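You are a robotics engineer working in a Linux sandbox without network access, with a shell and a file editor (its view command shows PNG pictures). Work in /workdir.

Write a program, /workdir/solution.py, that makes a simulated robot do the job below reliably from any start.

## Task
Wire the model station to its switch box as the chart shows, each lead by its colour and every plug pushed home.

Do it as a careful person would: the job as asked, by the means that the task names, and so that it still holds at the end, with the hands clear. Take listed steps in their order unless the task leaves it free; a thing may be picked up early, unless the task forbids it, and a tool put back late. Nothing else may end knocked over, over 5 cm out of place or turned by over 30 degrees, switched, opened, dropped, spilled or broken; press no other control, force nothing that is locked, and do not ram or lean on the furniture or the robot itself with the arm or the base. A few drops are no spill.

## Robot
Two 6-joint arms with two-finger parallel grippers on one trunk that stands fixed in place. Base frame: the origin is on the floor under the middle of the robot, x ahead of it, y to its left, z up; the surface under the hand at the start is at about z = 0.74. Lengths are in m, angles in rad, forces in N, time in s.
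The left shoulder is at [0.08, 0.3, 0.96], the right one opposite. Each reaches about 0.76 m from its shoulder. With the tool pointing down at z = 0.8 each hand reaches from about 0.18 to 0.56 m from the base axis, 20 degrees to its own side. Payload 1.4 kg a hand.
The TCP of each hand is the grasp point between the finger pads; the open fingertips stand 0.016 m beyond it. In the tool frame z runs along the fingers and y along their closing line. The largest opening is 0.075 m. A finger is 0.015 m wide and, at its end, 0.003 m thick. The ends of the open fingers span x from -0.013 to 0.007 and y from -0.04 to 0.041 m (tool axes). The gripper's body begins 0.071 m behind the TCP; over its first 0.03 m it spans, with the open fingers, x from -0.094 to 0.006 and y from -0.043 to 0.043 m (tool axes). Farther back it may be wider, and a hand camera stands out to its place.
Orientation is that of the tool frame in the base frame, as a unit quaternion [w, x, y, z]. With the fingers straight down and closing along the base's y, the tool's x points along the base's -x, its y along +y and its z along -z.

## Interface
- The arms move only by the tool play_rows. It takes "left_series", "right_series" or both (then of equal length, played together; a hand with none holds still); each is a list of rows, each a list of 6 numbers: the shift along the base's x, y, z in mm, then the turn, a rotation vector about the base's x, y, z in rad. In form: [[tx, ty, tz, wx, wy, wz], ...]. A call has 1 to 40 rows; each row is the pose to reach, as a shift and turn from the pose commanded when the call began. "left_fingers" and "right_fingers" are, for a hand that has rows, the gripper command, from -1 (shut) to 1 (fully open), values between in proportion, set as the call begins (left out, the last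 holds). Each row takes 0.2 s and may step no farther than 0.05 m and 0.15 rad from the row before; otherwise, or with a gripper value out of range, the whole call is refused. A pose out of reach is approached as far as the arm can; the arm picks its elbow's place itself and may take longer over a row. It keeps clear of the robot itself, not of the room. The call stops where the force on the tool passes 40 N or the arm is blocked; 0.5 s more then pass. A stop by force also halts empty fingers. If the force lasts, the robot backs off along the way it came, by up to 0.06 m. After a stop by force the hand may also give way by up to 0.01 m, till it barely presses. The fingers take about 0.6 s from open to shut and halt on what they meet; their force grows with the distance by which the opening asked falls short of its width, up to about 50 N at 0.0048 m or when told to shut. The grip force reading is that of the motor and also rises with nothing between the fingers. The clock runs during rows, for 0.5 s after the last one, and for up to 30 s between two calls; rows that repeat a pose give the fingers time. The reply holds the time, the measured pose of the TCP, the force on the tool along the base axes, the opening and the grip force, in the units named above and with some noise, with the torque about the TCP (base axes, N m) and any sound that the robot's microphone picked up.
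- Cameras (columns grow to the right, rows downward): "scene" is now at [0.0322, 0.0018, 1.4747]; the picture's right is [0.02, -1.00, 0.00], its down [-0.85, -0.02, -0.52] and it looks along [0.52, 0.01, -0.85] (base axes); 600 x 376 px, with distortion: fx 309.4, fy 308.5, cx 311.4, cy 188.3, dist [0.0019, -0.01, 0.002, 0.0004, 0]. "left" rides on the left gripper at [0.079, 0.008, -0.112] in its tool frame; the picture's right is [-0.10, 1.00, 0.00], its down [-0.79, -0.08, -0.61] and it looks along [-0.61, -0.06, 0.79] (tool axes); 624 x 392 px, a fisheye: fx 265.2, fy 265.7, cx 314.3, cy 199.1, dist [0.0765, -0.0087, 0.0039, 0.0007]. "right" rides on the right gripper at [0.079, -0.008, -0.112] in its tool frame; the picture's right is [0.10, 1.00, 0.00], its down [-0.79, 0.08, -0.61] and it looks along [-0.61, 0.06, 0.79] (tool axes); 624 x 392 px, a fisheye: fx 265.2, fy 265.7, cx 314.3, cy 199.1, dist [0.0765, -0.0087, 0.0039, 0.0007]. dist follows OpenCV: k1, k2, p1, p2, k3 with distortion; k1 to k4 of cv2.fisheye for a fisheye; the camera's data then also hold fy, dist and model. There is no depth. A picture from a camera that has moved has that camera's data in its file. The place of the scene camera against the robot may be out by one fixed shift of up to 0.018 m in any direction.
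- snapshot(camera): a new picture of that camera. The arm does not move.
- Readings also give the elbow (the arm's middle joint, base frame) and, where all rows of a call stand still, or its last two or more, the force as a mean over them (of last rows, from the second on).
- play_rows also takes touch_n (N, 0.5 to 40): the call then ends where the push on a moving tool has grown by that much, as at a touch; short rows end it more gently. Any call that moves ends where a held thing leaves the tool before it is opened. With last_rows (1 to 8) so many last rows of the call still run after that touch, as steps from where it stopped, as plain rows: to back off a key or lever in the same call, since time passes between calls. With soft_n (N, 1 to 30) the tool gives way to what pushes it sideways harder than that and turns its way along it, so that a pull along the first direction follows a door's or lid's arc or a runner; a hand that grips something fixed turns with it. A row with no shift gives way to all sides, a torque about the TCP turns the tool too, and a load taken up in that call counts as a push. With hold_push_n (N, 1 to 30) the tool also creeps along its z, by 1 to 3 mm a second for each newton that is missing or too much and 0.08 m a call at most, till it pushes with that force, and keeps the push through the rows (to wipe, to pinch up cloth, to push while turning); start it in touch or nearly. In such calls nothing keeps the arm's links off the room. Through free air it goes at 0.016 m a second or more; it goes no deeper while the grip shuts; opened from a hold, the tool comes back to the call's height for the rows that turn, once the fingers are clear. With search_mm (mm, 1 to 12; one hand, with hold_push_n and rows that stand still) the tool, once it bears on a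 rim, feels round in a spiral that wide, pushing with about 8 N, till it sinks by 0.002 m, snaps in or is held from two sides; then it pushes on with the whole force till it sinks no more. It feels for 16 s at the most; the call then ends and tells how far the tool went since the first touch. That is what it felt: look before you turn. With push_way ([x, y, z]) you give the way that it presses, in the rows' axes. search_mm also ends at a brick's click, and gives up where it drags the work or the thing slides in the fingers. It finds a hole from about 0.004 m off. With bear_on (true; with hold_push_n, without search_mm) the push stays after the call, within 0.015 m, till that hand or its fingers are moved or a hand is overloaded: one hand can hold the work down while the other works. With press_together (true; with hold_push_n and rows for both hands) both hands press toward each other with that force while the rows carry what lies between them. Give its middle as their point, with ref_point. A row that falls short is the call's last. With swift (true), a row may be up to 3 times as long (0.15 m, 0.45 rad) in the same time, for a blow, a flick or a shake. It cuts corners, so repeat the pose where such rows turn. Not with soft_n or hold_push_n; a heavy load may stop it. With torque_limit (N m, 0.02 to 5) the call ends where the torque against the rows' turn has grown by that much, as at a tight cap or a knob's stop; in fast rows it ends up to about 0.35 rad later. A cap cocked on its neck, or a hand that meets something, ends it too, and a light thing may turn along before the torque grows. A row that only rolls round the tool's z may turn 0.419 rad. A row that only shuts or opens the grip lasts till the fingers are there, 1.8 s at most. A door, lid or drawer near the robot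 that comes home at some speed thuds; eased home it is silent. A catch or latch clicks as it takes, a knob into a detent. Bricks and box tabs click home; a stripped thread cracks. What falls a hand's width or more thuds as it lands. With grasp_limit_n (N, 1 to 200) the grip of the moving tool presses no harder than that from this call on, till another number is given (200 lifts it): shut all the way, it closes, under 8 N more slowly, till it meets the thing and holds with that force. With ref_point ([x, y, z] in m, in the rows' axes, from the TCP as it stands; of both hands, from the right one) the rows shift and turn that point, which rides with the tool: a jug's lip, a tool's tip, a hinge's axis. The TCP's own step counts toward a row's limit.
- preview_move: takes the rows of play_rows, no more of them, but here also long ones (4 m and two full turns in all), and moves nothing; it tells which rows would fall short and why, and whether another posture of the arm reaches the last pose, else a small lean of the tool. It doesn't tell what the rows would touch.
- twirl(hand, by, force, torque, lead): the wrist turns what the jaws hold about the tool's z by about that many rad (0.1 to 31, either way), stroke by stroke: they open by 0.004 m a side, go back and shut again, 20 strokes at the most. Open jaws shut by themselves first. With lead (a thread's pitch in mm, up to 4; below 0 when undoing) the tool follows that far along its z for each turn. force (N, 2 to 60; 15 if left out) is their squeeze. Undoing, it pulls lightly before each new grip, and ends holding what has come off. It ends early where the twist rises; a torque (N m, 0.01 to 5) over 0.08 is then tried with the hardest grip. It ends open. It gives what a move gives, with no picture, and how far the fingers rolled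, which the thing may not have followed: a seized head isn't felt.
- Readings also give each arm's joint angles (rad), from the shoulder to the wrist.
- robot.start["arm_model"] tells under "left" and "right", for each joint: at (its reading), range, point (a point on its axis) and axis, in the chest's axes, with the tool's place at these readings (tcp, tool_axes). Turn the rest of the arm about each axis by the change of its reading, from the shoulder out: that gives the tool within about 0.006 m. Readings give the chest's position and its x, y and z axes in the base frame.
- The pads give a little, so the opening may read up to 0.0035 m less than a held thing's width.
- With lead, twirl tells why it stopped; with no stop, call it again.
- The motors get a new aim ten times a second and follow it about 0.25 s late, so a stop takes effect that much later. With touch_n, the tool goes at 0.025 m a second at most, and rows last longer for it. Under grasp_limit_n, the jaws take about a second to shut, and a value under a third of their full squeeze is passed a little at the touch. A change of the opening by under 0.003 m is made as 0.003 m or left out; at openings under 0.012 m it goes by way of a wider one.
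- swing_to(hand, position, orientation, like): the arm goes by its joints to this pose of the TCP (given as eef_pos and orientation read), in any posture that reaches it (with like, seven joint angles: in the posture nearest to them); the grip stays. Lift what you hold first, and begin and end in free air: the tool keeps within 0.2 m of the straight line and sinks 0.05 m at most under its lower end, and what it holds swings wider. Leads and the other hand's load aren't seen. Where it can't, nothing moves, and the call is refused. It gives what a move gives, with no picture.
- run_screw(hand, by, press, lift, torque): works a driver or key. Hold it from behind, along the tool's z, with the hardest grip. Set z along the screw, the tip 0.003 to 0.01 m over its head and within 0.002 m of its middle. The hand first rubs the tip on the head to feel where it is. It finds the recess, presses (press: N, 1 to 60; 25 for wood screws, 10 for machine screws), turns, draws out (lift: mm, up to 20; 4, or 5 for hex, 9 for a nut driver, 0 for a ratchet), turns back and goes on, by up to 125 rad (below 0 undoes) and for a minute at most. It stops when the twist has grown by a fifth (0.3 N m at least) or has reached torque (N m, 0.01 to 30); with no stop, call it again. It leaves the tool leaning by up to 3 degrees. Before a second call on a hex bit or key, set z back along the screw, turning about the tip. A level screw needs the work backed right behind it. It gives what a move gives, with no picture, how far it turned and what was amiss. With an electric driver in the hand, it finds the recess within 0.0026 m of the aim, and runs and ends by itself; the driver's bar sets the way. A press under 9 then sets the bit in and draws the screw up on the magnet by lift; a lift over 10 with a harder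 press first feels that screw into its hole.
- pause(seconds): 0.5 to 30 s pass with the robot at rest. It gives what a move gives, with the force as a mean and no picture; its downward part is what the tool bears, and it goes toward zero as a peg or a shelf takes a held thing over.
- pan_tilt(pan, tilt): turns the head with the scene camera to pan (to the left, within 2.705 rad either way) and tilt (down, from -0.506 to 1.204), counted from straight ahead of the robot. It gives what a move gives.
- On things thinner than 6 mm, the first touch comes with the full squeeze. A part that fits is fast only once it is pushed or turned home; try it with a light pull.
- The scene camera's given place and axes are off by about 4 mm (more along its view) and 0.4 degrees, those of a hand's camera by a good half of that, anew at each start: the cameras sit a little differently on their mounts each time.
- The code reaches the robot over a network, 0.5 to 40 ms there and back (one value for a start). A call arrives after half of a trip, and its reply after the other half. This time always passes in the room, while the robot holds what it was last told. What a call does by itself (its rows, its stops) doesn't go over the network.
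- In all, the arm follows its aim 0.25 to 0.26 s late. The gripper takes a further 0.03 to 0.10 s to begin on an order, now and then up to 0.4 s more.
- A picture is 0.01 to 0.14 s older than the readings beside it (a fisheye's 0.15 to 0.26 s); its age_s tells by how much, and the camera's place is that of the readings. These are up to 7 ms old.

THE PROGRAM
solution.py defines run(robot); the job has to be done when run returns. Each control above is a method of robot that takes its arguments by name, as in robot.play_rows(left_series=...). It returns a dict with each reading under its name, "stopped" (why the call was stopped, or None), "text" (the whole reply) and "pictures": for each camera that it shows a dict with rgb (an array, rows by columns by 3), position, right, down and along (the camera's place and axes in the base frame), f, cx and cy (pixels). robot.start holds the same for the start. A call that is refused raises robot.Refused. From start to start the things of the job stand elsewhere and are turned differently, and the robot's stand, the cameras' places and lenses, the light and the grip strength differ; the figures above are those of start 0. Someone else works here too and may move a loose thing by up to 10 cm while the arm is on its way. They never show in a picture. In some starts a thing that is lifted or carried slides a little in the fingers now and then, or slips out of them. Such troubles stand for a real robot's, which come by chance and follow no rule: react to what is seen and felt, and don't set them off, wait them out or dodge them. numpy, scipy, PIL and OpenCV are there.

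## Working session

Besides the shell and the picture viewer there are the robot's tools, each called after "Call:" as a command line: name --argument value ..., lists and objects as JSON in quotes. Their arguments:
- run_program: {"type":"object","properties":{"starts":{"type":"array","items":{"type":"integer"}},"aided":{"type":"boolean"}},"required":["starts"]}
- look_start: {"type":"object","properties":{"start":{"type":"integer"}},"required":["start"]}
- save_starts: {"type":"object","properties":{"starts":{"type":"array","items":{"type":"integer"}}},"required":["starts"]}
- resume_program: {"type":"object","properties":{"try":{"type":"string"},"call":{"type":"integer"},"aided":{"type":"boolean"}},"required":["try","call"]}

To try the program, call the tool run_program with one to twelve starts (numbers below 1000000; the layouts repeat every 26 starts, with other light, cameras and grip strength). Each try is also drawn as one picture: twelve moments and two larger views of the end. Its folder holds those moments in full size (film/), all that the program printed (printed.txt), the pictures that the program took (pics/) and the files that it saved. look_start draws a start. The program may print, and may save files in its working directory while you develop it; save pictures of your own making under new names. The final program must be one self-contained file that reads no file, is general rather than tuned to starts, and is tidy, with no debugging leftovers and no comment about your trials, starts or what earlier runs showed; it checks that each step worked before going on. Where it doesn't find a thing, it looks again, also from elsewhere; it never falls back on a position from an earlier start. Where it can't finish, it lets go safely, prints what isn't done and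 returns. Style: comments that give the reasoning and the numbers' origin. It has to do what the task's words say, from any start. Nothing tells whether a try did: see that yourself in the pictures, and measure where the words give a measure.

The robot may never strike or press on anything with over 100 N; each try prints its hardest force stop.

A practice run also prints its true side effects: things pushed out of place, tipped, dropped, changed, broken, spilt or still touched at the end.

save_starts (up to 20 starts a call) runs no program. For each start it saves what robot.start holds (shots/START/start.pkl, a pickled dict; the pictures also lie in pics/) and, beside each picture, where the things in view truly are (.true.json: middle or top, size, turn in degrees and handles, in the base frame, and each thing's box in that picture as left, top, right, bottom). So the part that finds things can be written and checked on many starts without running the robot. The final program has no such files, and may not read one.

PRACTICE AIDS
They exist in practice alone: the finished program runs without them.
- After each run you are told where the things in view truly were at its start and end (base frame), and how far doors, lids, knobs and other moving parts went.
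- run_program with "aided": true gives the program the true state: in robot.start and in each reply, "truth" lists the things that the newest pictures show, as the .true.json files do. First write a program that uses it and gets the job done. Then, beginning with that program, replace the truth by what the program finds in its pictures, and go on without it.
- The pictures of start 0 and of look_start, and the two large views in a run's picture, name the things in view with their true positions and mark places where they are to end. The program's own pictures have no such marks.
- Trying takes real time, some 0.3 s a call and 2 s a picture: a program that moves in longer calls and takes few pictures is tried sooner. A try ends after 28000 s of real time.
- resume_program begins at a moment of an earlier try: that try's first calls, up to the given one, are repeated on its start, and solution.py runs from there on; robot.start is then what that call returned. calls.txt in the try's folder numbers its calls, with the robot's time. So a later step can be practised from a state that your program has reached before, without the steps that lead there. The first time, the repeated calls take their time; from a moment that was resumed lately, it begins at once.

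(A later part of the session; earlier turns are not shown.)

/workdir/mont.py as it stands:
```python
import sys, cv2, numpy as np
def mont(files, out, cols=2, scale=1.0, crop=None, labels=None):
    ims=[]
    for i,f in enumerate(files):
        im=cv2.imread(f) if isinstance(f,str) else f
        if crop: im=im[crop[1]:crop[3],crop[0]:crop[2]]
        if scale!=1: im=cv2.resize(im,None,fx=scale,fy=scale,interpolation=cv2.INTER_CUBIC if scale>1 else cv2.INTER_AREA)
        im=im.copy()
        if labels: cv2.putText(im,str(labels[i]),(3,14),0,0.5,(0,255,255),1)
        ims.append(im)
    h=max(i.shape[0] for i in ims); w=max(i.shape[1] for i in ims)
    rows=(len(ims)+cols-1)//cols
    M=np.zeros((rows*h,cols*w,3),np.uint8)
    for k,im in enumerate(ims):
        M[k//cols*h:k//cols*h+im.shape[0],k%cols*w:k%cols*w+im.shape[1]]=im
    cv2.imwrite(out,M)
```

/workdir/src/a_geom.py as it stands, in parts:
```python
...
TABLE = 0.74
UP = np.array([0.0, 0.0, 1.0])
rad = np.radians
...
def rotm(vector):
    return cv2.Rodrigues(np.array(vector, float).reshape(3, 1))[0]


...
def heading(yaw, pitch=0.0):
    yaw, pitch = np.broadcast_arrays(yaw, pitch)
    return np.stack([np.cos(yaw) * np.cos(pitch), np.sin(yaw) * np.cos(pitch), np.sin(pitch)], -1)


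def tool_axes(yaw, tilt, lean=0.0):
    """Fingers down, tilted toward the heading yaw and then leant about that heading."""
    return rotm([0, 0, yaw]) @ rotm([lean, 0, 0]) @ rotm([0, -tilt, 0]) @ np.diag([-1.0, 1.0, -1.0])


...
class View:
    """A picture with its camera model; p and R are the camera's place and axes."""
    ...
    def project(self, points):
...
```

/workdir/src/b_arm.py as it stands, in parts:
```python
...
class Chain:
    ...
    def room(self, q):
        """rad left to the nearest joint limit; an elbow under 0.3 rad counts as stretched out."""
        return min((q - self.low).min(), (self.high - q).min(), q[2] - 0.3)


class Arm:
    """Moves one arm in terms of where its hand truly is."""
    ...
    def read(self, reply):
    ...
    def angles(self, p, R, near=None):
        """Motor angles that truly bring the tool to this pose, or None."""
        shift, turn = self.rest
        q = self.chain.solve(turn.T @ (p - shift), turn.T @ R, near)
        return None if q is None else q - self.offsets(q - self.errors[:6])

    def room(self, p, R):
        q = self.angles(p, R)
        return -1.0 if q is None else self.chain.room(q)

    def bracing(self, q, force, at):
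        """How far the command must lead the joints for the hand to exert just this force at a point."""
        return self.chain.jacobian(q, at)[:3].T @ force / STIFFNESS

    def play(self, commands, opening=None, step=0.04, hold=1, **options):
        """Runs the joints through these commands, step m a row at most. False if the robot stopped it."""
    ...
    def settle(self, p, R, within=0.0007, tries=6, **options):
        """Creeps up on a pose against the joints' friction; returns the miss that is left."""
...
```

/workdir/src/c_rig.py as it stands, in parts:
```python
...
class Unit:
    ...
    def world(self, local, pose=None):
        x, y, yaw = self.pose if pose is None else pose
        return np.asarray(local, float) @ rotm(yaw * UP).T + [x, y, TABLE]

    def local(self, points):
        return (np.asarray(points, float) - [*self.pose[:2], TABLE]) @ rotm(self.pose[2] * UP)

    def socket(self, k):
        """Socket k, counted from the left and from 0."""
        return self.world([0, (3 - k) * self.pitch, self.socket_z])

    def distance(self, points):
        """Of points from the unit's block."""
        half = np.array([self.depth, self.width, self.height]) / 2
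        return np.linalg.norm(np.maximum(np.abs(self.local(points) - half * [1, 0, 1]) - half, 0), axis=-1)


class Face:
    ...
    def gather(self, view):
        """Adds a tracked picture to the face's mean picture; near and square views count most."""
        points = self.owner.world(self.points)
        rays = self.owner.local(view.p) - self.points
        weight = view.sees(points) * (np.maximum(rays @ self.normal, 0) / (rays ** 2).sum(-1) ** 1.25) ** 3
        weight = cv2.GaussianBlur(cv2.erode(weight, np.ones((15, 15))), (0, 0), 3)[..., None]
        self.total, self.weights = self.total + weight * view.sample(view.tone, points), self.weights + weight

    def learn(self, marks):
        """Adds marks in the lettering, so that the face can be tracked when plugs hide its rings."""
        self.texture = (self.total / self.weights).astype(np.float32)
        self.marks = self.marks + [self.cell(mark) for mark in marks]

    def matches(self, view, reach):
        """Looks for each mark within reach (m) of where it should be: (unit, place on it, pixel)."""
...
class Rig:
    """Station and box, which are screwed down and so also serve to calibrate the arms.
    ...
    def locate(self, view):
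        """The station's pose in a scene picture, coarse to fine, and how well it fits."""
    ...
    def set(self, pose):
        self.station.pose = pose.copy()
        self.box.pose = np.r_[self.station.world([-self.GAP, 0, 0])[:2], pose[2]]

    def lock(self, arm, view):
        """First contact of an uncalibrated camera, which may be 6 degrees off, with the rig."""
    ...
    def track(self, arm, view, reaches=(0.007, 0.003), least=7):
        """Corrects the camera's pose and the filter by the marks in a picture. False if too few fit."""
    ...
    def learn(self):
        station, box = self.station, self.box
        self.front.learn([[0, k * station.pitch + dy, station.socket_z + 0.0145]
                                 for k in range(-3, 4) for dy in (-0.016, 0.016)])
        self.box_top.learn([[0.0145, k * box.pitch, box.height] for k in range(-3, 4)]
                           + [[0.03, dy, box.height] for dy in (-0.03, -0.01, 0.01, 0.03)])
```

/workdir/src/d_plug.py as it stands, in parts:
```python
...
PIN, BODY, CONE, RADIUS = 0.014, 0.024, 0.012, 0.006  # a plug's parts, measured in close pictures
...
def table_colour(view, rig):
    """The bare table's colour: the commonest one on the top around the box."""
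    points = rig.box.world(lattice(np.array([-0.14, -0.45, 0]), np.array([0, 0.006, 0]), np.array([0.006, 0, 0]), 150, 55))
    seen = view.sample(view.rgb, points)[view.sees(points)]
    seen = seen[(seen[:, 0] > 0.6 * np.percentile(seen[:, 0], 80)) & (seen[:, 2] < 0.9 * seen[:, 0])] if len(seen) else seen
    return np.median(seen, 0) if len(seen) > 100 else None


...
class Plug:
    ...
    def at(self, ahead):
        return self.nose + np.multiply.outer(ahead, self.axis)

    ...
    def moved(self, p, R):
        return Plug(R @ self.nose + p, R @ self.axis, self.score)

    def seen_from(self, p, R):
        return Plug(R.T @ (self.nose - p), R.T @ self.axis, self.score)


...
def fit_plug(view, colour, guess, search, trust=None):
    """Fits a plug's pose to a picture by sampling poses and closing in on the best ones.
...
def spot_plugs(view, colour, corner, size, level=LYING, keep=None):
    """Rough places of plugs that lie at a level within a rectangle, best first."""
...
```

```bash
cd /workdir && cat t12.py t14.py dev.py; ls runs; ls src; cat src/exp5.py | head -80
```

```text
import pickle,time,sys
from mont import *
for f in ('a_geom','b_arm','c_rig'): exec(open(f'src/{f}.py').read())
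np.set_printoptions(precision=4,suppress=True,linewidth=200)
class Fake:
    def snapshot(s,camera): return s.next
for s in map(int,sys.argv[1:]):
    st,L=pickle.load(open(f'runs/005_start{s}/log.pkl','rb'))
    rb=Fake(); rb.start=st
    arms=[Arm(rb,'left'),Arm(rb,'right')]; rig=Rig(arms)
    t=time.time(); pose,sc=rig.locate(View(L[0]['pictures']['scene'])); print(pose,sc,time.time()-t); rig.set(pose)
    V=[]; seen=set(); out=[]
    for k in [8,9,3,4,5,6,7,24,25,19,20,21,22,23,0,1,2,10,11,12,13,14,15,16,17,18,26,27,28,29,30,31,32]:
        if k==0: rig.learn(); continue
        l=L[k]; a=arms[l['hand']=='right']; a.read(l['read']); rb.next=l; a.rest=(np.zeros(3),np.eye(3))
        v=a.snapshot(); p0,R0=v.p,v.R; t=time.time()
        ok=(rig.track if a.side in seen else rig.lock)(a,v)
        if ok: seen.add(a.side); V.append(v); (rig.box_top.marks or (rig.front.gather(v),rig.box_top.gather(v)))
        out.append(f'{k}:{"%d/%d,%.2f"%v.fit if hasattr(v,"fit") else ""}{"" if ok else " FAIL"} {np.linalg.norm(v.p-p0)*1000:.1f}mm {np.degrees(np.linalg.norm(rotv(v.R@R0.T))):.2f}')
    print(' | '.join(out[:2]+out[14:]),time.time()-t)
    print(rig.station.pose,rig.station.local(rig.box.world([0,0,0])),rig.box.pose[2]-rig.station.pose[2],arms[0].errors[12:15],arms[1].errors[12:15])
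ims=[np.dstack([f.texture[...,1],f.texture[...,0]*.5+f.texture[...,1]*.5,f.texture[...,0]]).astype(np.uint8) for f in (rig.front,rig.box_top)]
for im,f in zip(ims,(rig.front,rig.box_top)):
    for m in f.marks: cv2.circle(im,m,1,(0,0,255),-1)
    cv2.rectangle(im,(50,50),(im.shape[1]-50,im.shape[0]-50),(255,0,0),1)
im=V[-3].rgb[...,::-1].astype(np.uint8).copy(); im[V[-3].free==0,2]+=60
mont(ims+[im[100:330]],'v/a.png',1)
import sys; ss=sys.argv[1:]; sys.argv=['',]
exec(open('t12.py').read().split('for s in map')[0]); exec(open('src/d_plug.py').read()); exec(open('devlib.py').read())
ims=[];lab=[]
for s in range(26):
    st=pickle.load(open(f'shots/{s}/start.pkl','rb'))
    rb=Fake(); rb.start=st; arms=[Arm(rb,'left'),Arm(rb,'right')]; rig=Rig(arms)
    v=View(st['pictures']['scene']); pose,sc=rig.locate(v); rig.set(pose); v.table=table_colour(v,rig)
    T=[t for t in json.load(open(f'shots/{s}/pics/000_scene.true.json'))['things'] if 'plug' in t['name'] and 'box' in t] if (json:=__import__('json')) else 0
    keep=lambda P:(rig.station.distance(P)>0.012)&(rig.box.distance(P)>0.004)&~((P[...,0]>pose[0])&(abs(P[...,1]-pose[1])<0.25))
    o=[];t0=time.time()
    for c in COLOURS:
        P=spot_plugs(v,c,(0.15,-0.65),(0.62,1.3),keep=keep)
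        o.append(c[:3]+':'+','.join('%.2f%s'%(p.score,'' if abs(wrap(p.yaw+np.pi/2*np.sign(p.nose[1]-pose[1])))<1.2 else 'F') for p in P))
        if s in (2,9,20):
            for p in P[:2]: ims.append(crop_plug(v,p,5,14)); lab.append(f'{s}{c[:3]}')
    print(s,'%.2f'%sc,' '.join(o),'%.1f'%(time.time()-t0))
mont(ims,'v/b.png',10,labels=lab)
import sys,pickle,json,glob
from mont import *
exec(open('src/kin.py').read()); exec(open('src/cam.py').read()); exec(open('src/units.py').read())
np.set_printoptions(precision=4,suppress=True,linewidth=200)
def grid(o,a,b,na,nb):
    return np.asarray(o)+np.arange(na)[None,:,None]*np.asarray(a)+np.arange(nb)[:,None,None]*np.asarray(b)
003_start4
004_start4
005_start1
005_start3
005_start4
005_start9
006_start21
007_start21
008_start21
a_geom.py
b_arm.py
c_rig.py
cam.py
d_plug.py
exp1.py
exp2.py
exp3.py
exp4.py
exp5.py
kin.py
units.py
def show(a,tag):
    pp,RR=pose(a.r,a.h)
    LOG.append((tag,dict(a.r),a.p,a.R))
    print(tag,'t',a.r['time_s'],'p',np.round(pp*1000,1).tolist(),'err',np.round((pp-a.p)*1000,1).tolist(),np.round(np.degrees(rotv(RR@a.R.T)),1),'F',a.r[a.h+'_force'],a.r[a.h+'_ft_torque'],a.r['stopped'])
def run(robot):
    L=A(robot,'left'); rad=np.radians
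    R=tool_axes(0,rad(35)); p=np.array([0.44,0.116,0.768])
    L.go([0.36,0.2,0.9],R,left_fingers=-1); L.go(p+[0,0,.03],R); L.go(p,R); show(L,'arrive')
    for i in range(9):
        L.go(L.p+[0.008,0,0],R,step=0.004,hold=3); show(L,'push')
        if L.r['stopped'] or L.r['left_force'][0]<-25: break
    L.go(p,R,step=0.01); show(L,'back')
    L.go(p-[0.03,0,0],R,step=0.01)
    for i in range(5):
        L.go(L.p-[0,0,0.009],R,step=0.004,hold=3); show(L,'down')
    L.go(p,R,step=0.01); show(L,'back')
    for n in (10,20):
        L.r=robot.play_rows(left_series=[[0.]*6]*25,hold_push_n=n,push_way=[1,0,0]); show(L,'holdpush'); print([l for l in L.r['text'].split('\n') if not l.startswith(('left_','right_','chest','head','time','left j'))])
    L.go(L.p,R); show(L,'after')
    pickle.dump((dict(robot.start),LOG),open('log.pkl','wb'))
```

View /workdir/start0/pics/000_scene.png

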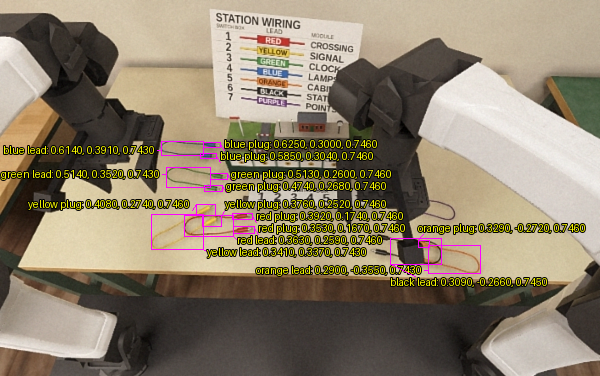

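```bash
cd /workdir && cat src/exp2.py | head -60; python -c "
import pickle,numpy as np
st=pickle.load(open('shots/0/start.pkl','rb'))
m=st['arm_model']['left']
print(np.array(m['range']).round(2).tolist()); print(np.array(m['point']).round(3).tolist()); print(np.array(m['axis']).round(2).tolist()); print(m['at'])
m=st['arm_model']['right']
print(np.array(m['range']).round(2).tolist());print(np.array(m['axis']).round(2).tolist()); print(m['at'])
print(st.keys())
"; ls runs/005_start4/pics | head -5
```

```text
import pickle, time
LOG=[]
def pose(r,h):
    w,x,y,z=r[h+'_orientation']
    return np.array(r[h+'_eef_pos'],float),Rot.from_quat([x,y,z,w]).as_matrix()
class A:
    def __init__(s,robot,h):
        s.robot=robot; s.h=h; s.r=robot.start
        s.p,s.R=pose(s.r,h)
    def go(s,p,R,step=0.04,hold=2,**k):
        d=np.array(p)-s.p; w=rotv(R@s.R.T)
        n=max(1,int(np.ceil(max(np.linalg.norm(d)/step,np.linalg.norm(w)/0.12))))
        rows=[[float(v) for v in np.r_[d*1000,w]*min(1,(i+1)/n)] for i in range(n+hold)]
        s.r=s.robot.play_rows(**{s.h+'_series':rows},**k)
        s.p,s.R=np.array(p,float),R
        if s.r['stopped']: print(s.r['stopped'])
        return s.r
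    def snap(s,cam=None):
        r=s.robot.snapshot(camera=cam or s.h)
        r=dict(r); r['read']=dict(s.r); r['hand']=s.h; r['cmd']=(s.p,s.R)
        LOG.append(r); return r
def run(robot):
    L=A(robot,'left'); Rr=A(robot,'right')
    rad=np.radians
    for a,sg in ((L,1),(Rr,-1)):
        a.go([0.27,0.45*sg,1.0],tool_axes(0,0),**{a.h+'_fingers':-0.7})
    L.snap('scene')
    for a,sg in ((L,1),(Rr,-1)):
        for (x,y,z,yaw,t) in [(.33,.2,.93,-20,0),(.36,.1,.92,0,0),(.40,0,.92,0,10),(.33,0,.87,0,10),(.33,-.05,.86,10,20),(.36,.05,.85,-15,20),(.36,.12,.85,15,20),(.42,.12,.87,0,20),(.44,.0,.88,0,20),(.46,.1,.88,0,30),(.40,.2,.86,-50,15),(.42,.27,.86,-75,15),(.3,.15,.84,-30,25),(.3,.05,.84,0,25),(.3,-.08,.86,30,15),(.36,.1,.92,0,0)]:
            a.go([x,y*sg,z],tool_axes(rad(yaw*sg),rad(t))); a.snap()
        a.go([0.27,0.45*sg,1.0],tool_axes(0,0))
    # side views of the right fingers
    Rr.go([0.3,-0.06,0.90],tool_axes(0,0)); L.go([0.3,0.05,0.95],tool_axes(rad(-90),rad(5)),left_fingers=1); L.snap()
    pickle.dump((dict(robot.start),LOG),open('log.pkl','wb'))
[[-2.58, 3.02], [-1.54, 2.06], [0.0, 0.0], [0.03, 3.05], [-1.54, 1.54], [0.03, 3.11], [-2.06, 2.06]]
[[0.06, 0.3, -0.041], [0.08, 0.3, 0.0], [0.08, 0.3, 0.0], [0.103, 0.3, 0.263], [0.35, 0.301, 0.31], [0.39, 0.301, 0.236], [0.35, 0.301, 0.201]]
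[[0.0, 0.0, -1.0], [-0.0, 1.0, 0.0], [0.0, 0.0, 0.0], [-0.0, 1.0, 0.0], [-0.0, 1.0, 0.0], [1.0, 0.0, -0.0], [0.0, 0.01, 1.0]]
[-0.00384, 0.08622, 0.0, 1.53711, 1.52332, 1.56556, -0.00401]
[[-2.58, 3.02], [-1.54, 2.06], [0.0, 0.0], [0.03, 3.05], [-1.54, 1.54], [0.03, 3.11], [-2.06, 2.06]]
[[0.0, 0.0, 1.0], [-0.63, 0.78, 0.0], [0.0, 0.0, 0.0], [-0.63, 0.78, 0.0], [-0.63, 0.78, 0.0], [-0.78, -0.63, 0.0], [0.0, -0.0, -1.0]]
[0.68277, 0.13038, 0.0, 1.48301, 1.52926, 1.57446, 0.67981]
dict_keys(['stopped', 'text', 'time_s', 'left_eef_pos', 'left_orientation', 'left_force', 'left_ft_torque', 'left_finger_gap', 'left_grip_force', 'left_joint angles', 'left_elbow', 'right_eef_pos', 'right_orientation', 'right_force', 'right_ft_torque', 'right_finger_gap', 'right_grip_force', 'right_joint angles', 'right_elbow', 'chest position', 'chest axes', 'head pan, tilt', 'pictures', 'arm_model'])
000_left.json
000_left.png
000_right.json
000_right.png
000_scene.json
```

View /workdir/runs/005_start4/pics/000_scene.png

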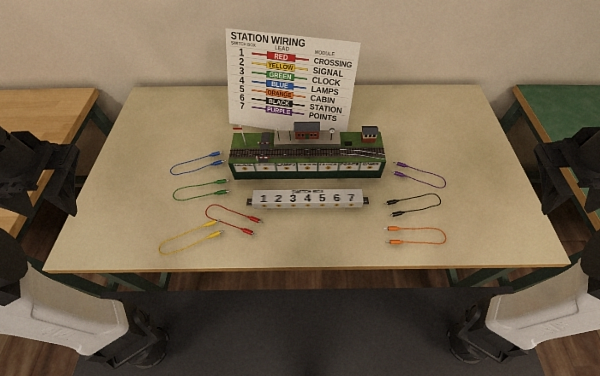

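```bash
cd /workdir && cat > build.sh <<'EOF'
#!/bin/bash
# usage: build.sh [extra files]
cat src/a_geom.py src/b_arm.py src/c_rig.py src/d_plug.py "$@" > solution.py
python -m py_compile solution.py
EOF
chmod +x build.sh
cat > src/x1.py <<'EOF'

import pickle
LOG=[]
def TRACE(arm,q):
    LOG.append(('move',arm.side,q.copy(),arm.q.copy(),{k:v for k,v in arm.reply.items() if k not in('pictures',)}))
np.set_printoptions(precision=4,suppress=True,linewidth=200)

def park(arm):
    p,R=arm.pose()
    arm.go([(np.array([0.27,0.45*arm.sign,1.0]),tool_axes(0,0))],opening=0.028)

def calibrate(arm,rig):
    s=arm.sign; box=rig.box
    locked=False
    for (x,y,z,yaw,tilt) in [(-0.02,0.02,0.15,0,33),(-0.04,0.10,0.11,-15,35),(-0.05,0.0,0.08,0,35),(0.02,0.08,0.10,10,33),(0.02,0.17,0.12,-45,30),(-0.06,0.2,0.10,-50,25),(-0.03,0.27,0.12,-70,20)]:
        p=box.world([x,y*s,z]); R=tool_axes(rad(yaw*s),rad(tilt))
        if arm.room(p,R)<0.05: print('skip',x,y); continue
        arm.rest=(np.zeros(3),np.eye(3))
        arm.go([(p,R)],hold=2)
        v=arm.snapshot()
        ok=(rig.track if locked else rig.lock)(arm,v)
        print(arm.side,'cal',ok,getattr(v,'fit',None),arm.reply['time_s'])
        if ok:
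            locked=True; rig.front.gather(v); rig.box_top.gather(v)
    park(arm)

def truth(r,colour):
    return [t for t in r.get('truth',[]) if colour+' plug' in t['name']]

def shot(arm,rig,tag):
    r=arm.robot.snapshot(camera=arm.side)
    class F:
        def snapshot(s,camera): return r
    rb=arm.robot; arm.robot=F(); v=arm.snapshot(); arm.robot=rb
    ok=rig.track(arm,v)
    t=table_colour(v,rig)
    v.table=arm.table=t if t is not None else arm.table
    v.truth=r.get('truth')
    LOG.append(('view',tag,arm.side,r['pictures'][arm.side],v.p,v.R,arm.pose(),arm.gap,v.table,v.truth,rig.state))
    print(tag,arm.side,ok,getattr(v,'fit',None),[t for t in v.truth or [] if 'red plug' in t['name']] if 0 else '')
    return v

def run(robot):
    try: go(robot)
    finally: pickle.dump((dict(robot.start),LOG),open('log.pkl','wb'))

def go(robot):
    arms=[Arm(robot,'left'),Arm(robot,'right')]; rig=Rig(arms); L,Rr=arms
    for a in arms: park(a)
    r=robot.snapshot(camera='scene'); scene=View(r['pictures']['scene'])
    print(truth(r,'red'))
    pose,sc=rig.locate(scene); rig.set(pose); scene.table=table_colour(scene,rig)
    for a in arms: calibrate(a,rig)
    rig.learn()
    print(pose,rig.station.pose)
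    scene.p=scene.p+np.r_[rig.station.pose[:2]-pose[:2],0]
    colour='red'
    keep=lambda P:(rig.station.distance(P)>0.012)&(rig.box.distance(P)>0.004)&~((P[...,0]>pose[0])&(abs(P[...,1]-pose[1])<0.25))
    plug=spot_plugs(scene,colour,(0.15,-0.65),(0.62,1.3),keep=keep)[0]
    print('scene',plug.middle,np.degrees(plug.yaw),plug.score)
    tilt=rad(35)
    def grasp(plug): return plug.at(-0.018)*[1,1,0]+[0,0,TABLE+0.0152],tool_axes(plug.yaw,tilt)
    for h,srch in ((0.08,(0.006,0.006,1e-4,0.15,1e-3)),(0.035,(0.002,0.002,1e-4,0.05,1e-3)),(0.018,(0.002,0.002,1e-4,0.05,1e-3))):
        p,R=grasp(plug)
        L.go([(p+h*UP,R)],hold=2)
        v=shot(L,rig,'over%g'%h)
        plug=fit_plug(v,colour,plug,srch)
        print('hand',plug.middle,np.degrees(plug.yaw),plug.score)
    p,R=grasp(plug)
    print('settle',L.settle(p+0.015*UP,R))
    q=L.angles(p,R,L.q)
    L.play([q,q+L.bracing(q,-3*UP,p)],step=0.008,hold=2)
    print('down',(L.pose()[0]-p)*1000,L.force)
    v=shot(L,rig,'down')
    L.play([L.command],opening=0,hold=4)
    print('shut',L.gap,(L.pose()[0]-p)*1000)
    v=shot(L,rig,'shut')
    held=plug.seen_from(*L.pose())
    L.go([(p+0.05*UP,R)],hold=2)
    v=shot(L,rig,'lifted'); print(truth({'truth':v.truth},colour))
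    g=held.moved(*L.pose()); print('guess',g.middle,g.axis)
    g=fit_plug(v,colour,g,(0.002,0.001,0.0015,0.02,0.06),(0.003,0.002,0.002,0.03,0.15)); print('fit',g.middle,g.axis,g.score)
    held=g.seen_from(*L.pose()); print('held',held.nose,held.axis)
    sock=rig.box.socket(0); ax=heading(rig.box.pose[2])
    def aim(back):
        R=tool_axes(rig.box.pose[2],tilt); a=R@held.axis
        R=rotm(np.cross(a,ax))@R
        return rig.box.socket(0)-ax*back-R@held.nose,R
    p,R=aim(PIN+0.02)
    L.go([(p+0.04*UP,R),(p,R)],hold=2)
    # watcher
    pw=sock+[-0.025,-0.10,0.045]; Rw=tool_axes(rad(80),rad(30)); print('watch room',Rr.room(pw,Rw))
    Rr.go([(pw+[0,-0.05,0.1],Rw),(pw,Rw)],opening=0.075,hold=2)
    for back in (0.02,0.004):
        p,R=aim(PIN+back); print('settle',L.settle(p,R))
        v=shot(L,rig,'before%g'%back); print(truth({'truth':v.truth},colour))
        g=fit_plug(v,colour,held.moved(*L.pose()),(0.001,0.001,0.001,0.02,0.03),(0.002,0.002,0.002,0.03,0.1)); print('fit',g.middle,g.axis,g.score)
        held=g.seen_from(*L.pose()); print('held',held.nose,held.axis)
        shot(Rr,rig,'side')
    p,R=aim(PIN+0.003); print('settle',L.settle(p,R))
    shot(Rr,rig,'side')
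    for d,F in ((0.001,0),(0.003,1),(0.005,3),(0.008,6),(0.011,10),(0.014,14),(0.014,18),(0.014,22),(0.014,26),(0.014,0)):
        p,R=aim(PIN-d)
        q=L.angles(p,R,L.q)
        L.play([q+L.bracing(q,F*ax,p+R@held.nose)],step=0.008,hold=2)
        g=held.moved(*L.pose())
        print('push',d,F,'nose',rig.box.local(g.nose)*1000-[0,126,15.5],g.axis,L.force,L.reply['stopped'],[l for l in L.reply['text'].split('\n') if 'ound' in l or 'heard' in l])
        v=shot(Rr,rig,'push%g'%F); print(truth({'truth':v.truth},colour))
    shot(L,rig,'home')
    L.play([L.command],opening=0.025,hold=3)
    p,R=L.pose(); L.go([(p+[-0.01,0,0.05],R)],hold=2)
    v=shot(L,rig,'after'); shot(Rr,rig,'after')
EOF
./build.sh src/x1.py
```

```text
(no output)
```

Call:
run_program --starts '[4]' --aided true

```text
start 4: the program ran to its end; ended at 98 s after 88 calls; force stops 0; side effects: none; picture: runs/009_start4/film.png
truly, at the start (base frame, m): red lead middle [0.398, 0.241, 0.743]; red plug middle [0.344, 0.166, 0.746], turned 150.0 degrees; red plug middle [0.381, 0.15, 0.746], turned -15.0 degrees; yellow lead middle [0.319, 0.346, 0.743]; yellow plug middle [0.338, 0.255, 0.746], turned 29.0 degrees; yellow plug middle [0.373, 0.272, 0.746], turned -162.0 degrees; green lead middle [0.48, 0.351, 0.743]; green plug middle [0.475, 0.259, 0.746], turned -177.0 degrees; green plug middle [0.515, 0.266, 0.746], turned -176.0 degrees; blue lead middle [0.578, 0.381, 0.743]; blue plug middle [0.589, 0.289, 0.746], turned 23.0 degrees; blue plug middle [0.626, 0.302, 0.746], turned 47.0 degrees; orange lead middle [0.329, -0.325, 0.743]; orange plug middle [0.309, -0.235, 0.746], turned 7.0 degrees; orange plug middle [0.349, -0.235, 0.746], turned 7.0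 degrees; black lead middle [0.435, -0.339, 0.743]
truly, at the end (base frame, m): red lead middle [0.382, 0.212, 0.743]; red plug middle [0.319, 0.139, 0.746], turned 139.0 degrees; red plug middle [0.396, 0.121, 0.746], turned -161.0 degrees; yellow lead middle [0.319, 0.346, 0.743]; yellow plug middle [0.338, 0.255, 0.746], turned 29.0 degrees; yellow plug middle [0.373, 0.272, 0.746], turned -163.0 degrees; green lead middle [0.48, 0.351, 0.743]; green plug middle [0.475, 0.259, 0.746], turned -177.0 degrees; green plug middle [0.515, 0.266, 0.746], turned -176.0 degrees; blue lead middle [0.578, 0.381, 0.743]; blue plug middle [0.589, 0.289, 0.746], turned 23.0 degrees; blue plug middle [0.626, 0.302, 0.746], turned 47.0 degrees; orange lead middle [0.329, -0.325, 0.743]; orange plug middle [0.309, -0.235, 0.746], turned 7.0 degrees; orange plug middle [0.349, -0.235, 0.746], turned 7.0 degrees; black lead middle [0.435, -0.339, 0.743]
ntre': [0.319, 0.139, 0.746], 'size': [0.012, 0.012, 0.05], 'yaw': 139.0, 'tilt': 90, 'foot_top_z': [0.74, 0.753]}, {'name': 'red plug', 'centre': [0.396, 0.121, 0.746], 'size': [0.012, 0.012, 0.05], 'yaw': -161.0, 'tilt': 90, 'foot_top_z': [0.739, 0.754]}]
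push 0.014 14 nose [ 3.468  -2.8661 10.1235] [ 0.9993 -0.006   0.0372] [-18.5   1.5   3.6] None []
push14 right True (19, 19, 0.08113026712906804) 
[{'name': 'red plug', 'centre': [0.319, 0.139, 0.746], 'size': [0.012, 0.012, 0.05], 'yaw': 139.0, 'tilt': 90, 'foot_top_z': [0.74, 0.753]}, {'name': 'red plug', 'centre': [0.396, 0.121, 0.746], 'size': [0.012, 0.012, 0.05], 'yaw': -161.0, 'tilt': 90, 'foot_top_z': [0.739, 0.754]}]
push 0.014 18 nose [ 4.4021 -2.872  10.4623] [ 0.9992 -0.006   0.0398] [-24.    3.    5.4] None []
push18 right True (19, 19, 0.09250358703064838) 
[{'name': 'red plug', 'centre': [0.319, 0.139, 0.746], 'size': [0.012, 0.012, 0.05], 'yaw': 139.0, 'tilt': 90, 'foot_top_z': [0.74, 0.753]}, {'name': 'red plug', 'centre': [0.396, 0.121, 0.746], 'size': [0.012, 0.012, 0.05], 'yaw': -161.0, 'tilt': 90, 'foot_top_z': [0.739, 0.754]}]
push 0.014 22 nose [ 5.2156 -2.7463 10.9853] [ 0.9991 -0.0042  0.0416] [-27.9   2.9   6. ] None []
push22 right True (19, 19, 0.09866553716045678) 
[{'name': 'red plug', 'centre': [0.319, 0.139, 0.746], 'size': [0.012, 0.012, 0.05], 'yaw': 139.0, 'tilt': 90, 'foot_top_z': [0.74, 0.753]}, {'name': 'red plug', 'centre': [0.396, 0.121, 0.746], 'size': [0.012, 0.012, 0.05], 'yaw': -161.0, 'tilt': 90, 'foot_top_z': [0.739, 0.754]}]
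push 0.014 26 nose [ 5.9272 -2.3023 11.5833] [ 0.9989 -0.0016  0.046 ] [-31.9   1.7   5.7] None []
push26 right True (19, 19, 0.09851415480775587) 
[{'name': 'red plug', 'centre': [0.319, 0.139, 0.746], 'size': [0.012, 0.012, 0.05], 'yaw': 139.0, 'tilt': 90, 'foot_top_z': [0.74, 0.753]}, {'name': 'red plug', 'centre': [0.396, 0.121, 0.746], 'size': [0.012, 0.012, 0.05], 'yaw': -161.0, 'tilt': 90, 'foot_top_z': [0.739, 0.754]}]
push 0.014 0 nose [-1.3859 -2.8984 -0.2059] [ 0.9999 -0.0165  0.0024] [-1.  -0.6  0.8] None []
push0 right True (19, 19, 0.06988277091277616) 
[{'name': 'red plug', 'centre': [0.319, 0.139, 0.746], 'size': [0.012, 0.012, 0.05], 'yaw': 139.0, 'tilt': 90, 'foot_top_z': [0.74, 0.753]}, {'name': 'red plug', 'centre': [0.396, 0.121, 0.746], 'size': [0.012, 0.012, 0.05], 'yaw': -161.0, 'tilt': 90, 'foot_top_z': [0.739, 0.754]}]
home left False None 
after left False None 
after right True (19, 19, 0.1000605012715039)
```

```bash
cd /workdir && cut -c1-260 runs/009_start4/printed.txt | grep -v "^\[{'name'" | head -70; ls runs/009_start4/pics | grep png | tr '\n' ' '
```

```text
left cal False (12, 13, 0.08829246106622955) 7.7
left cal False (11, 12, 0.16579917286596169) 9.6
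left cal False (11, 11, 0.11051020632519758) 11.8
left cal False (6, 8, 0.24215995087862563) 13.8
left cal False (14, 14, 0.4042481802434009) 16.9
left cal False None 18.8
left cal False None 20.7
right cal False (11, 13, 0.1848848661856452) 27.7
right cal False (12, 13, 0.19134949614676008) 29.6
right cal True (19, 19, 0.27122846253005933) 31.6
right cal True (20, 20, 0.25175643664151914) 33.4
right cal True (9, 9, 0.21017723470885474) 36.3
right cal True (9, 9, 0.2099378011456113) 37.9
right cal False None 39.6
[ 0.542   0.0024 -0.01  ] [ 0.5381 -0.0035 -0.0102]
scene [0.3949 0.1508 0.746 ] -112.67664379228466 0.7028270922104518
over0.08 left False None 
hand [0.3822 0.1626 0.7459] -114.77464788783033 0.9388708621263504
over0.035 left False None 
hand [0.3841 0.1666 0.7457] -115.29352389111072 0.8896837170634951
over0.018 left False None 
hand [0.385  0.1677 0.7455] -114.6190734452802 0.8034789281232017
settle 0.0009687885090448538
down [-2.4459  2.9    -3.9289] [-0.7  0.1  1.3]
down left False None 
shut 0.0048 [-0.1519  3.3041 -2.4658]
shut left False None 
lifted left False None 
guess [0.3858 0.1654 0.7946] [-0.4127 -0.9108  0.0114]
fit [0.3845 0.1632 0.7966] [-0.4186 -0.8778 -0.2331] 0.36809219702782914
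held [-0.0147  0.0011  0.0197] [-0.6693 -0.0149  0.7428]
watch room 1.1134426965213116
settle 0.0004874905380347572
before0.02 left False None 
fit [0.3887 0.1244 0.7562] [ 1.     -0.0076  0.0022] 0.0022238350967106603
held [-0.0151  0.0013  0.0195] [-0.672  -0.0124  0.7404]
side right True (18, 18, 0.14478623482984226) 
settle 0.00017528627332748665
before0.004 left False None 
fit [0.3989 0.1212 0.7557] [ 1.     -0.0055  0.0051] 0.0005912956965740293
held [-0.0152  0.0014  0.0194] [-0.6745 -0.0132  0.7381]
side right True (19, 19, 0.1443740700025991) 
settle 0.0004879638066266076
side right True (19, 19, 0.13500407583888946) 
push 0.001 0 nose [-13.1421  -1.3186   2.1462] [ 1.     -0.0055  0.0076] [-1.4  0.6  1.3] None []
push0 right True (19, 19, 0.11176383439775359) 
push 0.003 1 nose [-7.3652 -2.7478  3.522 ] [ 0.9998 -0.0052  0.0181] [-0.8  0.1  1.1] None []
push1 right True (19, 19, 0.10015268847804606) 
push 0.005 3 nose [ 0.3812 -3.4677  8.7363] [0.9992 0.0017 0.0401] [-3.9  0.4  0.6] None []
push3 right True (19, 19, 0.09746148179643317) 
push 0.008 6 nose [ 1.4709 -2.9269  8.9555] [ 0.9991 -0.0009  0.0418] [-7.9 -0.3  3. ] None []
push6 right True (19, 19, 0.08795367180655685) 
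push 0.011 10 nose [ 2.7332 -3.0654  9.3917] [ 0.9992 -0.0031  0.04  ] [-17.2   2.1   5.3] None []
push10 right True (19, 19, 0.08400011466596664) 
push 0.014 14 nose [ 3.468  -2.8661 10.1235] [ 0.9993 -0.006   0.0372] [-18.5   1.5   3.6] None []
push14 right True (19, 19, 0.08113026712906804) 
push 0.014 18 nose [ 4.4021 -2.872  10.4623] [ 0.9992 -0.006   0.0398] [-24.    3.    5.4] None []
push18 right True (19, 19, 0.09250358703064838) 
push 0.014 22 nose [ 5.2156 -2.7463 10.9853] [ 0.9991 -0.0042  0.0416] [-27.9   2.9   6. ] None []
push22 right True (19, 19, 0.09866553716045678) 
push 0.014 26 nose [ 5.9272 -2.3023 11.5833] [ 0.9989 -0.0016  0.046 ] [-31.9   1.7   5.7] None []
push26 right True (19, 19, 0.09851415480775587) 
push 0.014 0 nose [-1.3859 -2.8984 -0.2059] [ 0.9999 -0.0165  0.0024] [-1.  -0.6  0.8] None []
push0 right True (19, 19, 0.06988277091277616) 
home left False None 
after left False None 
after right True (19, 19, 0.1000605012715039) 
000_left.png 000_right.png 000_scene.png 003_scene.png 006_left.png 008_left.png 010_left.png 013_left.png 015_left.png 017_left.png 020_left.png 024_right.png 026_right.png 028_right.png 031_right.png 033_right.png 035_right.png 038_right.png 042_left.png 044_left.png 046_left.png 055_left.png 058_left.png 060_left.png 069_left.png 070_right.png 072_left.png 073_right.png 074_right.png 076_right.png 079_right.png 081_right.png 083_right.png 085_right.png 088_right.png 090_right.png 092_right.png 095_right.png 098_right.png 099_left.png 102_left.png 103_right.png 
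```

View /workdir/runs/009_start4/film.png

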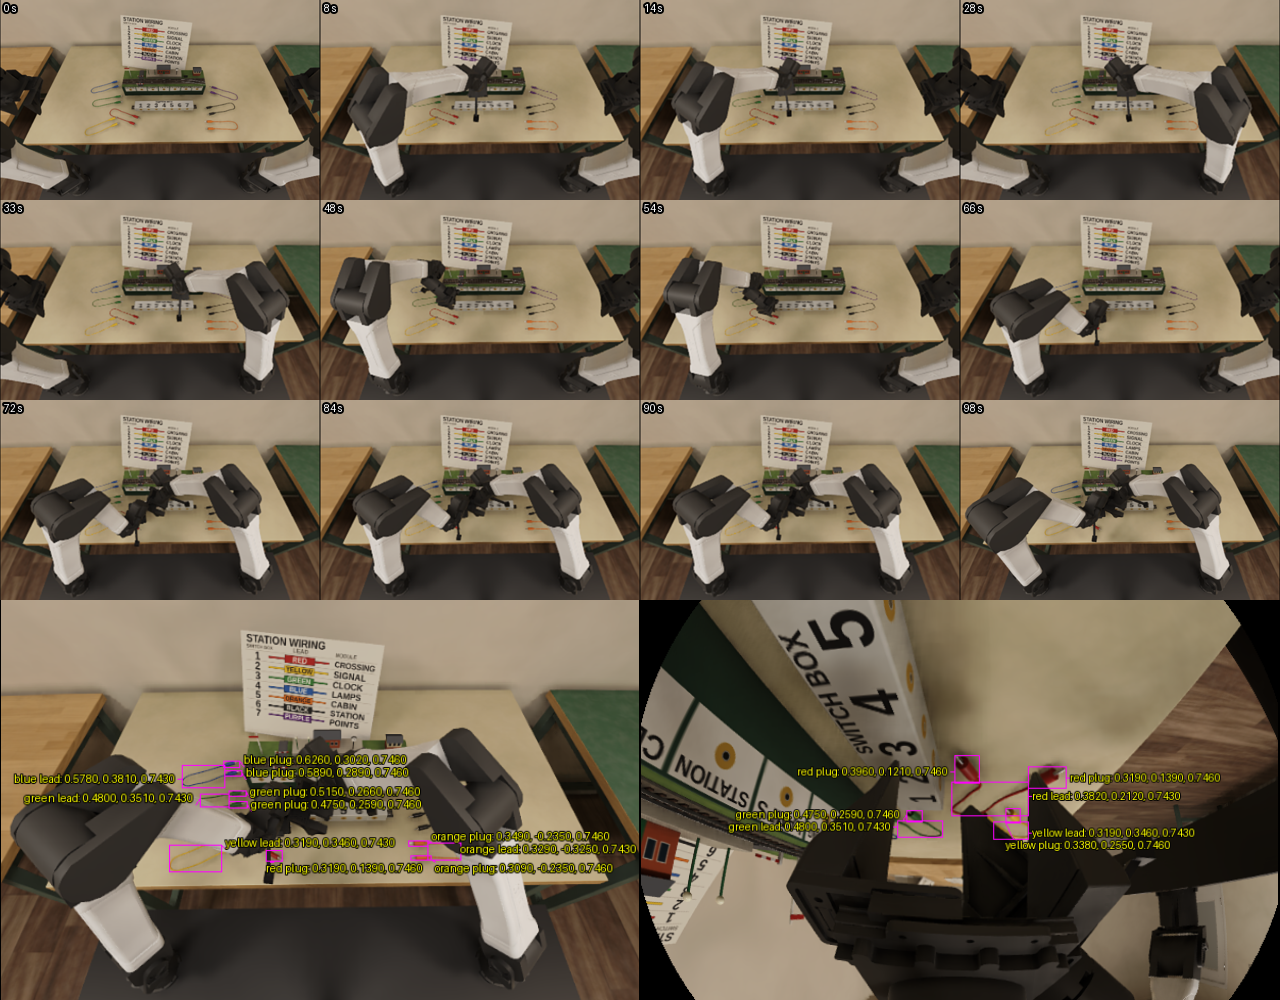

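```bash
cd /workdir && python -c "
from mont import *
d='runs/009_start4/pics/'
F=['006_left','008_left','010_left','013_left','015_left','017_left','028_right','031_right','044_left','055_left','058_left','060_left']
ims=[cv2.imread(d+f+'.png')[::-1,::-1][70:] for f in F]
mont(ims,'v/a.png',3,0.8,labels=F)
"
```

```text
(no output)
```

View /workdir/v/a.png

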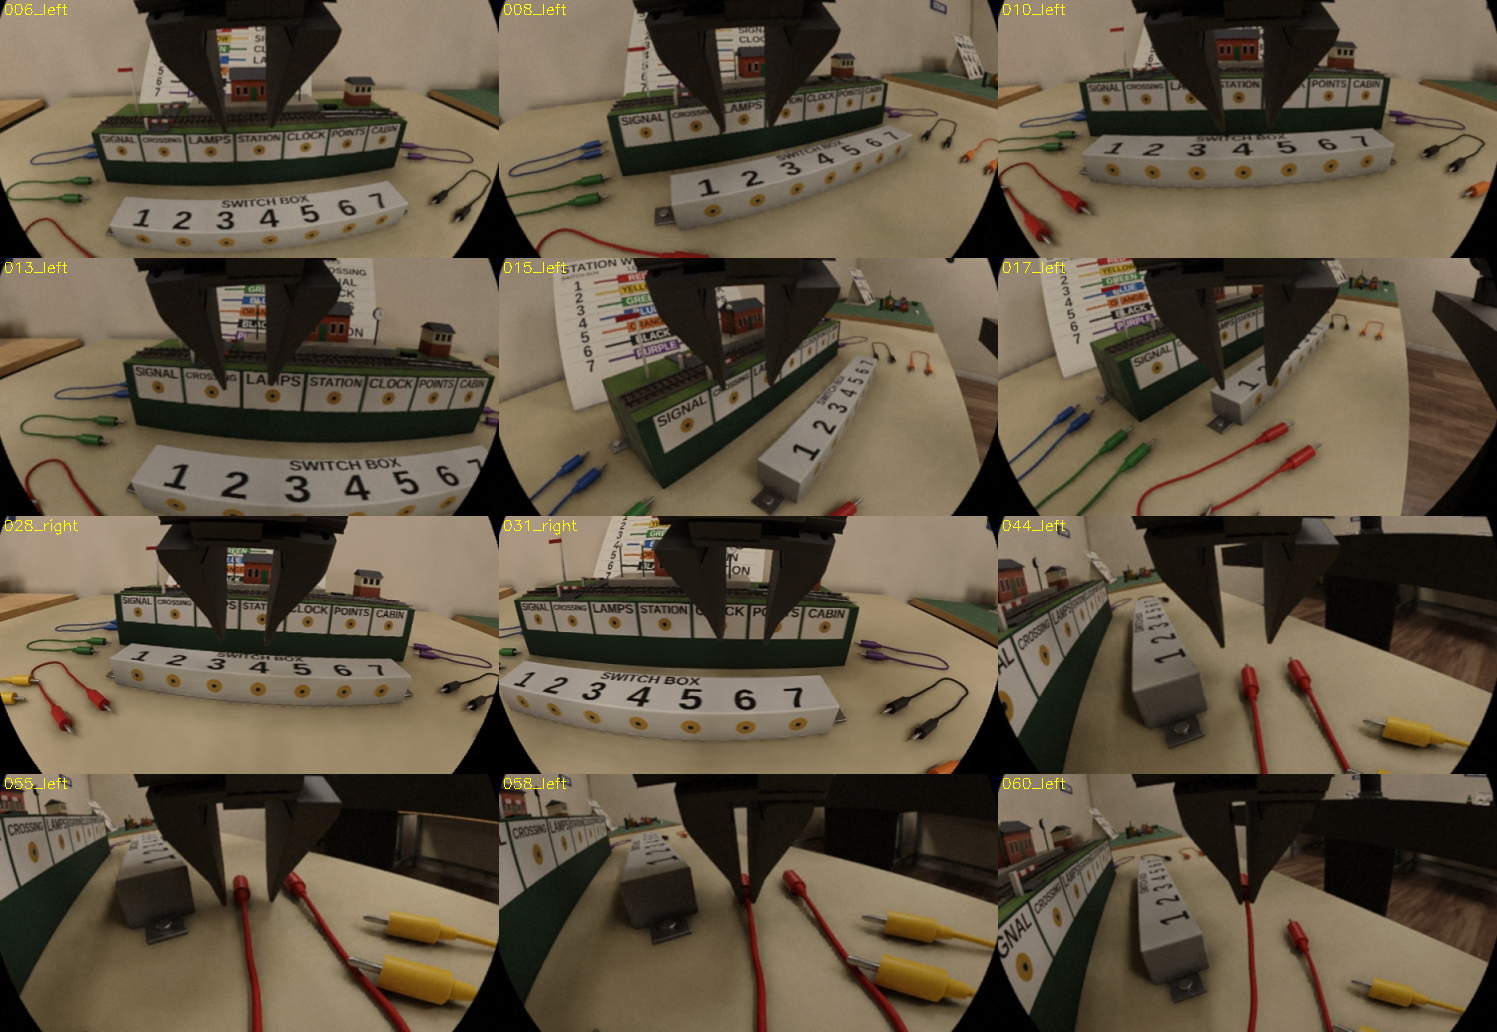

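```bash
cd /workdir && cat > t15.py <<'EOF'
import pickle,time,sys,json
from mont import *
for f in ('a_geom','b_arm','c_rig','d_plug'): exec(open(f'src/{f}.py').read())
np.set_printoptions(precision=4,suppress=True,linewidth=200)
class Fake:
    def snapshot(s,camera): return {'pictures':{camera:s.next}}
def pic(f):
    d=json.load(open(f+'.json')); d['rgb']=cv2.imread(f+'.png')[...,::-1].copy(); return d
D='runs/009_start4/'
st,L=pickle.load(open(D+'log.pkl','rb'))
rb=Fake(); rb.start=st
arms=[Arm(rb,'left'),Arm(rb,'right')]; rig=Rig(arms)
rig.set(np.array([0.542,0.0024,-0.01]))
moves=[l for l in L if l[0]=='move']
ims=[]
for name,t in (('006_left',7.7),('008_left',9.6),('010_left',11.8),('024_right',27.7),('026_right',29.6),('028_right',31.6)):
    a=arms['right' in name]; a.read([m[4] for m in moves if abs(m[4]['time_s']-t)<.05][0]); rb.next=pic(D+'pics/'+name)
    v=a.snapshot()
    keep=rig.state,rig.information
    ok=rig.lock(a,v); print(name,ok,v.fit)
    im=v.rgb[...,::-1].astype(np.uint8).copy(); im[v.free==0,2]+=60
    if not ok:
        # best guess w/ lower threshold
        tr=rig.track; rig.track=lambda a,v,r,least:tr(a,v,r,least=10); print(rig.lock(a,v),v.fit,np.degrees(a.errors[:6])); del rig.track
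    for face in (rig.front,rig.box_front):
        for i,j in face.marks: cv2.circle(im,tuple(np.round(v.project(face.owner.world(face.points[j,i]))).astype(int)),1,(0,0,255),-1)
        for m in face.matches(v,0.004): cv2.circle(im,tuple(np.round(m[2]).astype(int)),4,(0,255,0),1)
    ims.append(im[::-1,::-1][130:].copy())
    rig.state,rig.information=keep; a.rest=(np.zeros(3),np.eye(3))
mont(ims,'v/a.png',2,1.2)
EOF
python t15.py; cat runs/009_start4/pics/006_left.json
```

```text
006_left False (12, 13, 0.08829246106603388)
True (12, 13, 0.08839591189698648) [-1.6678 -0.1304 -0.6527 -1.3216 -0.1912  1.787 ]
008_left False (11, 12, 0.16579917286699153)
True (13, 13, 0.1353216440013078) [-2.5507 -0.3144 -0.4636 -1.0422  0.4641  3.149 ]
010_left False (11, 11, 0.11051020632498852)
True (11, 11, 0.11051020632498852) [-1.5756 -0.0364 -0.694  -1.8095  0.058   1.8353]
024_right False (11, 13, 0.18488486619158773)
True (11, 13, 0.18488486619158773) [ 0.9608 -0.1727 -1.0022 -2.35    0.9917 -1.1623]
026_right False (12, 13, 0.19134949614673769)
True (12, 13, 0.19134949614673769) [-0.9836 -0.5764 -0.7401 -1.0713  2.3736  0.7374]
028_right True (19, 19, 0.27122846253021293)
{"position": [0.2894, 0.031, 0.9444], "right": [0.0836, 0.9957, 0.0413], "down": [0.3148, -0.0657, 0.9469], "along": [0.9455, -0.0662, -0.3189], "f": 265.2, "cx": 314.3, "cy": 199.1, "fy": 265.7, "dist": [0.0765, -0.0087, 0.0039, 0.0007], "model": "fisheye", "age_s": 0.213}
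```

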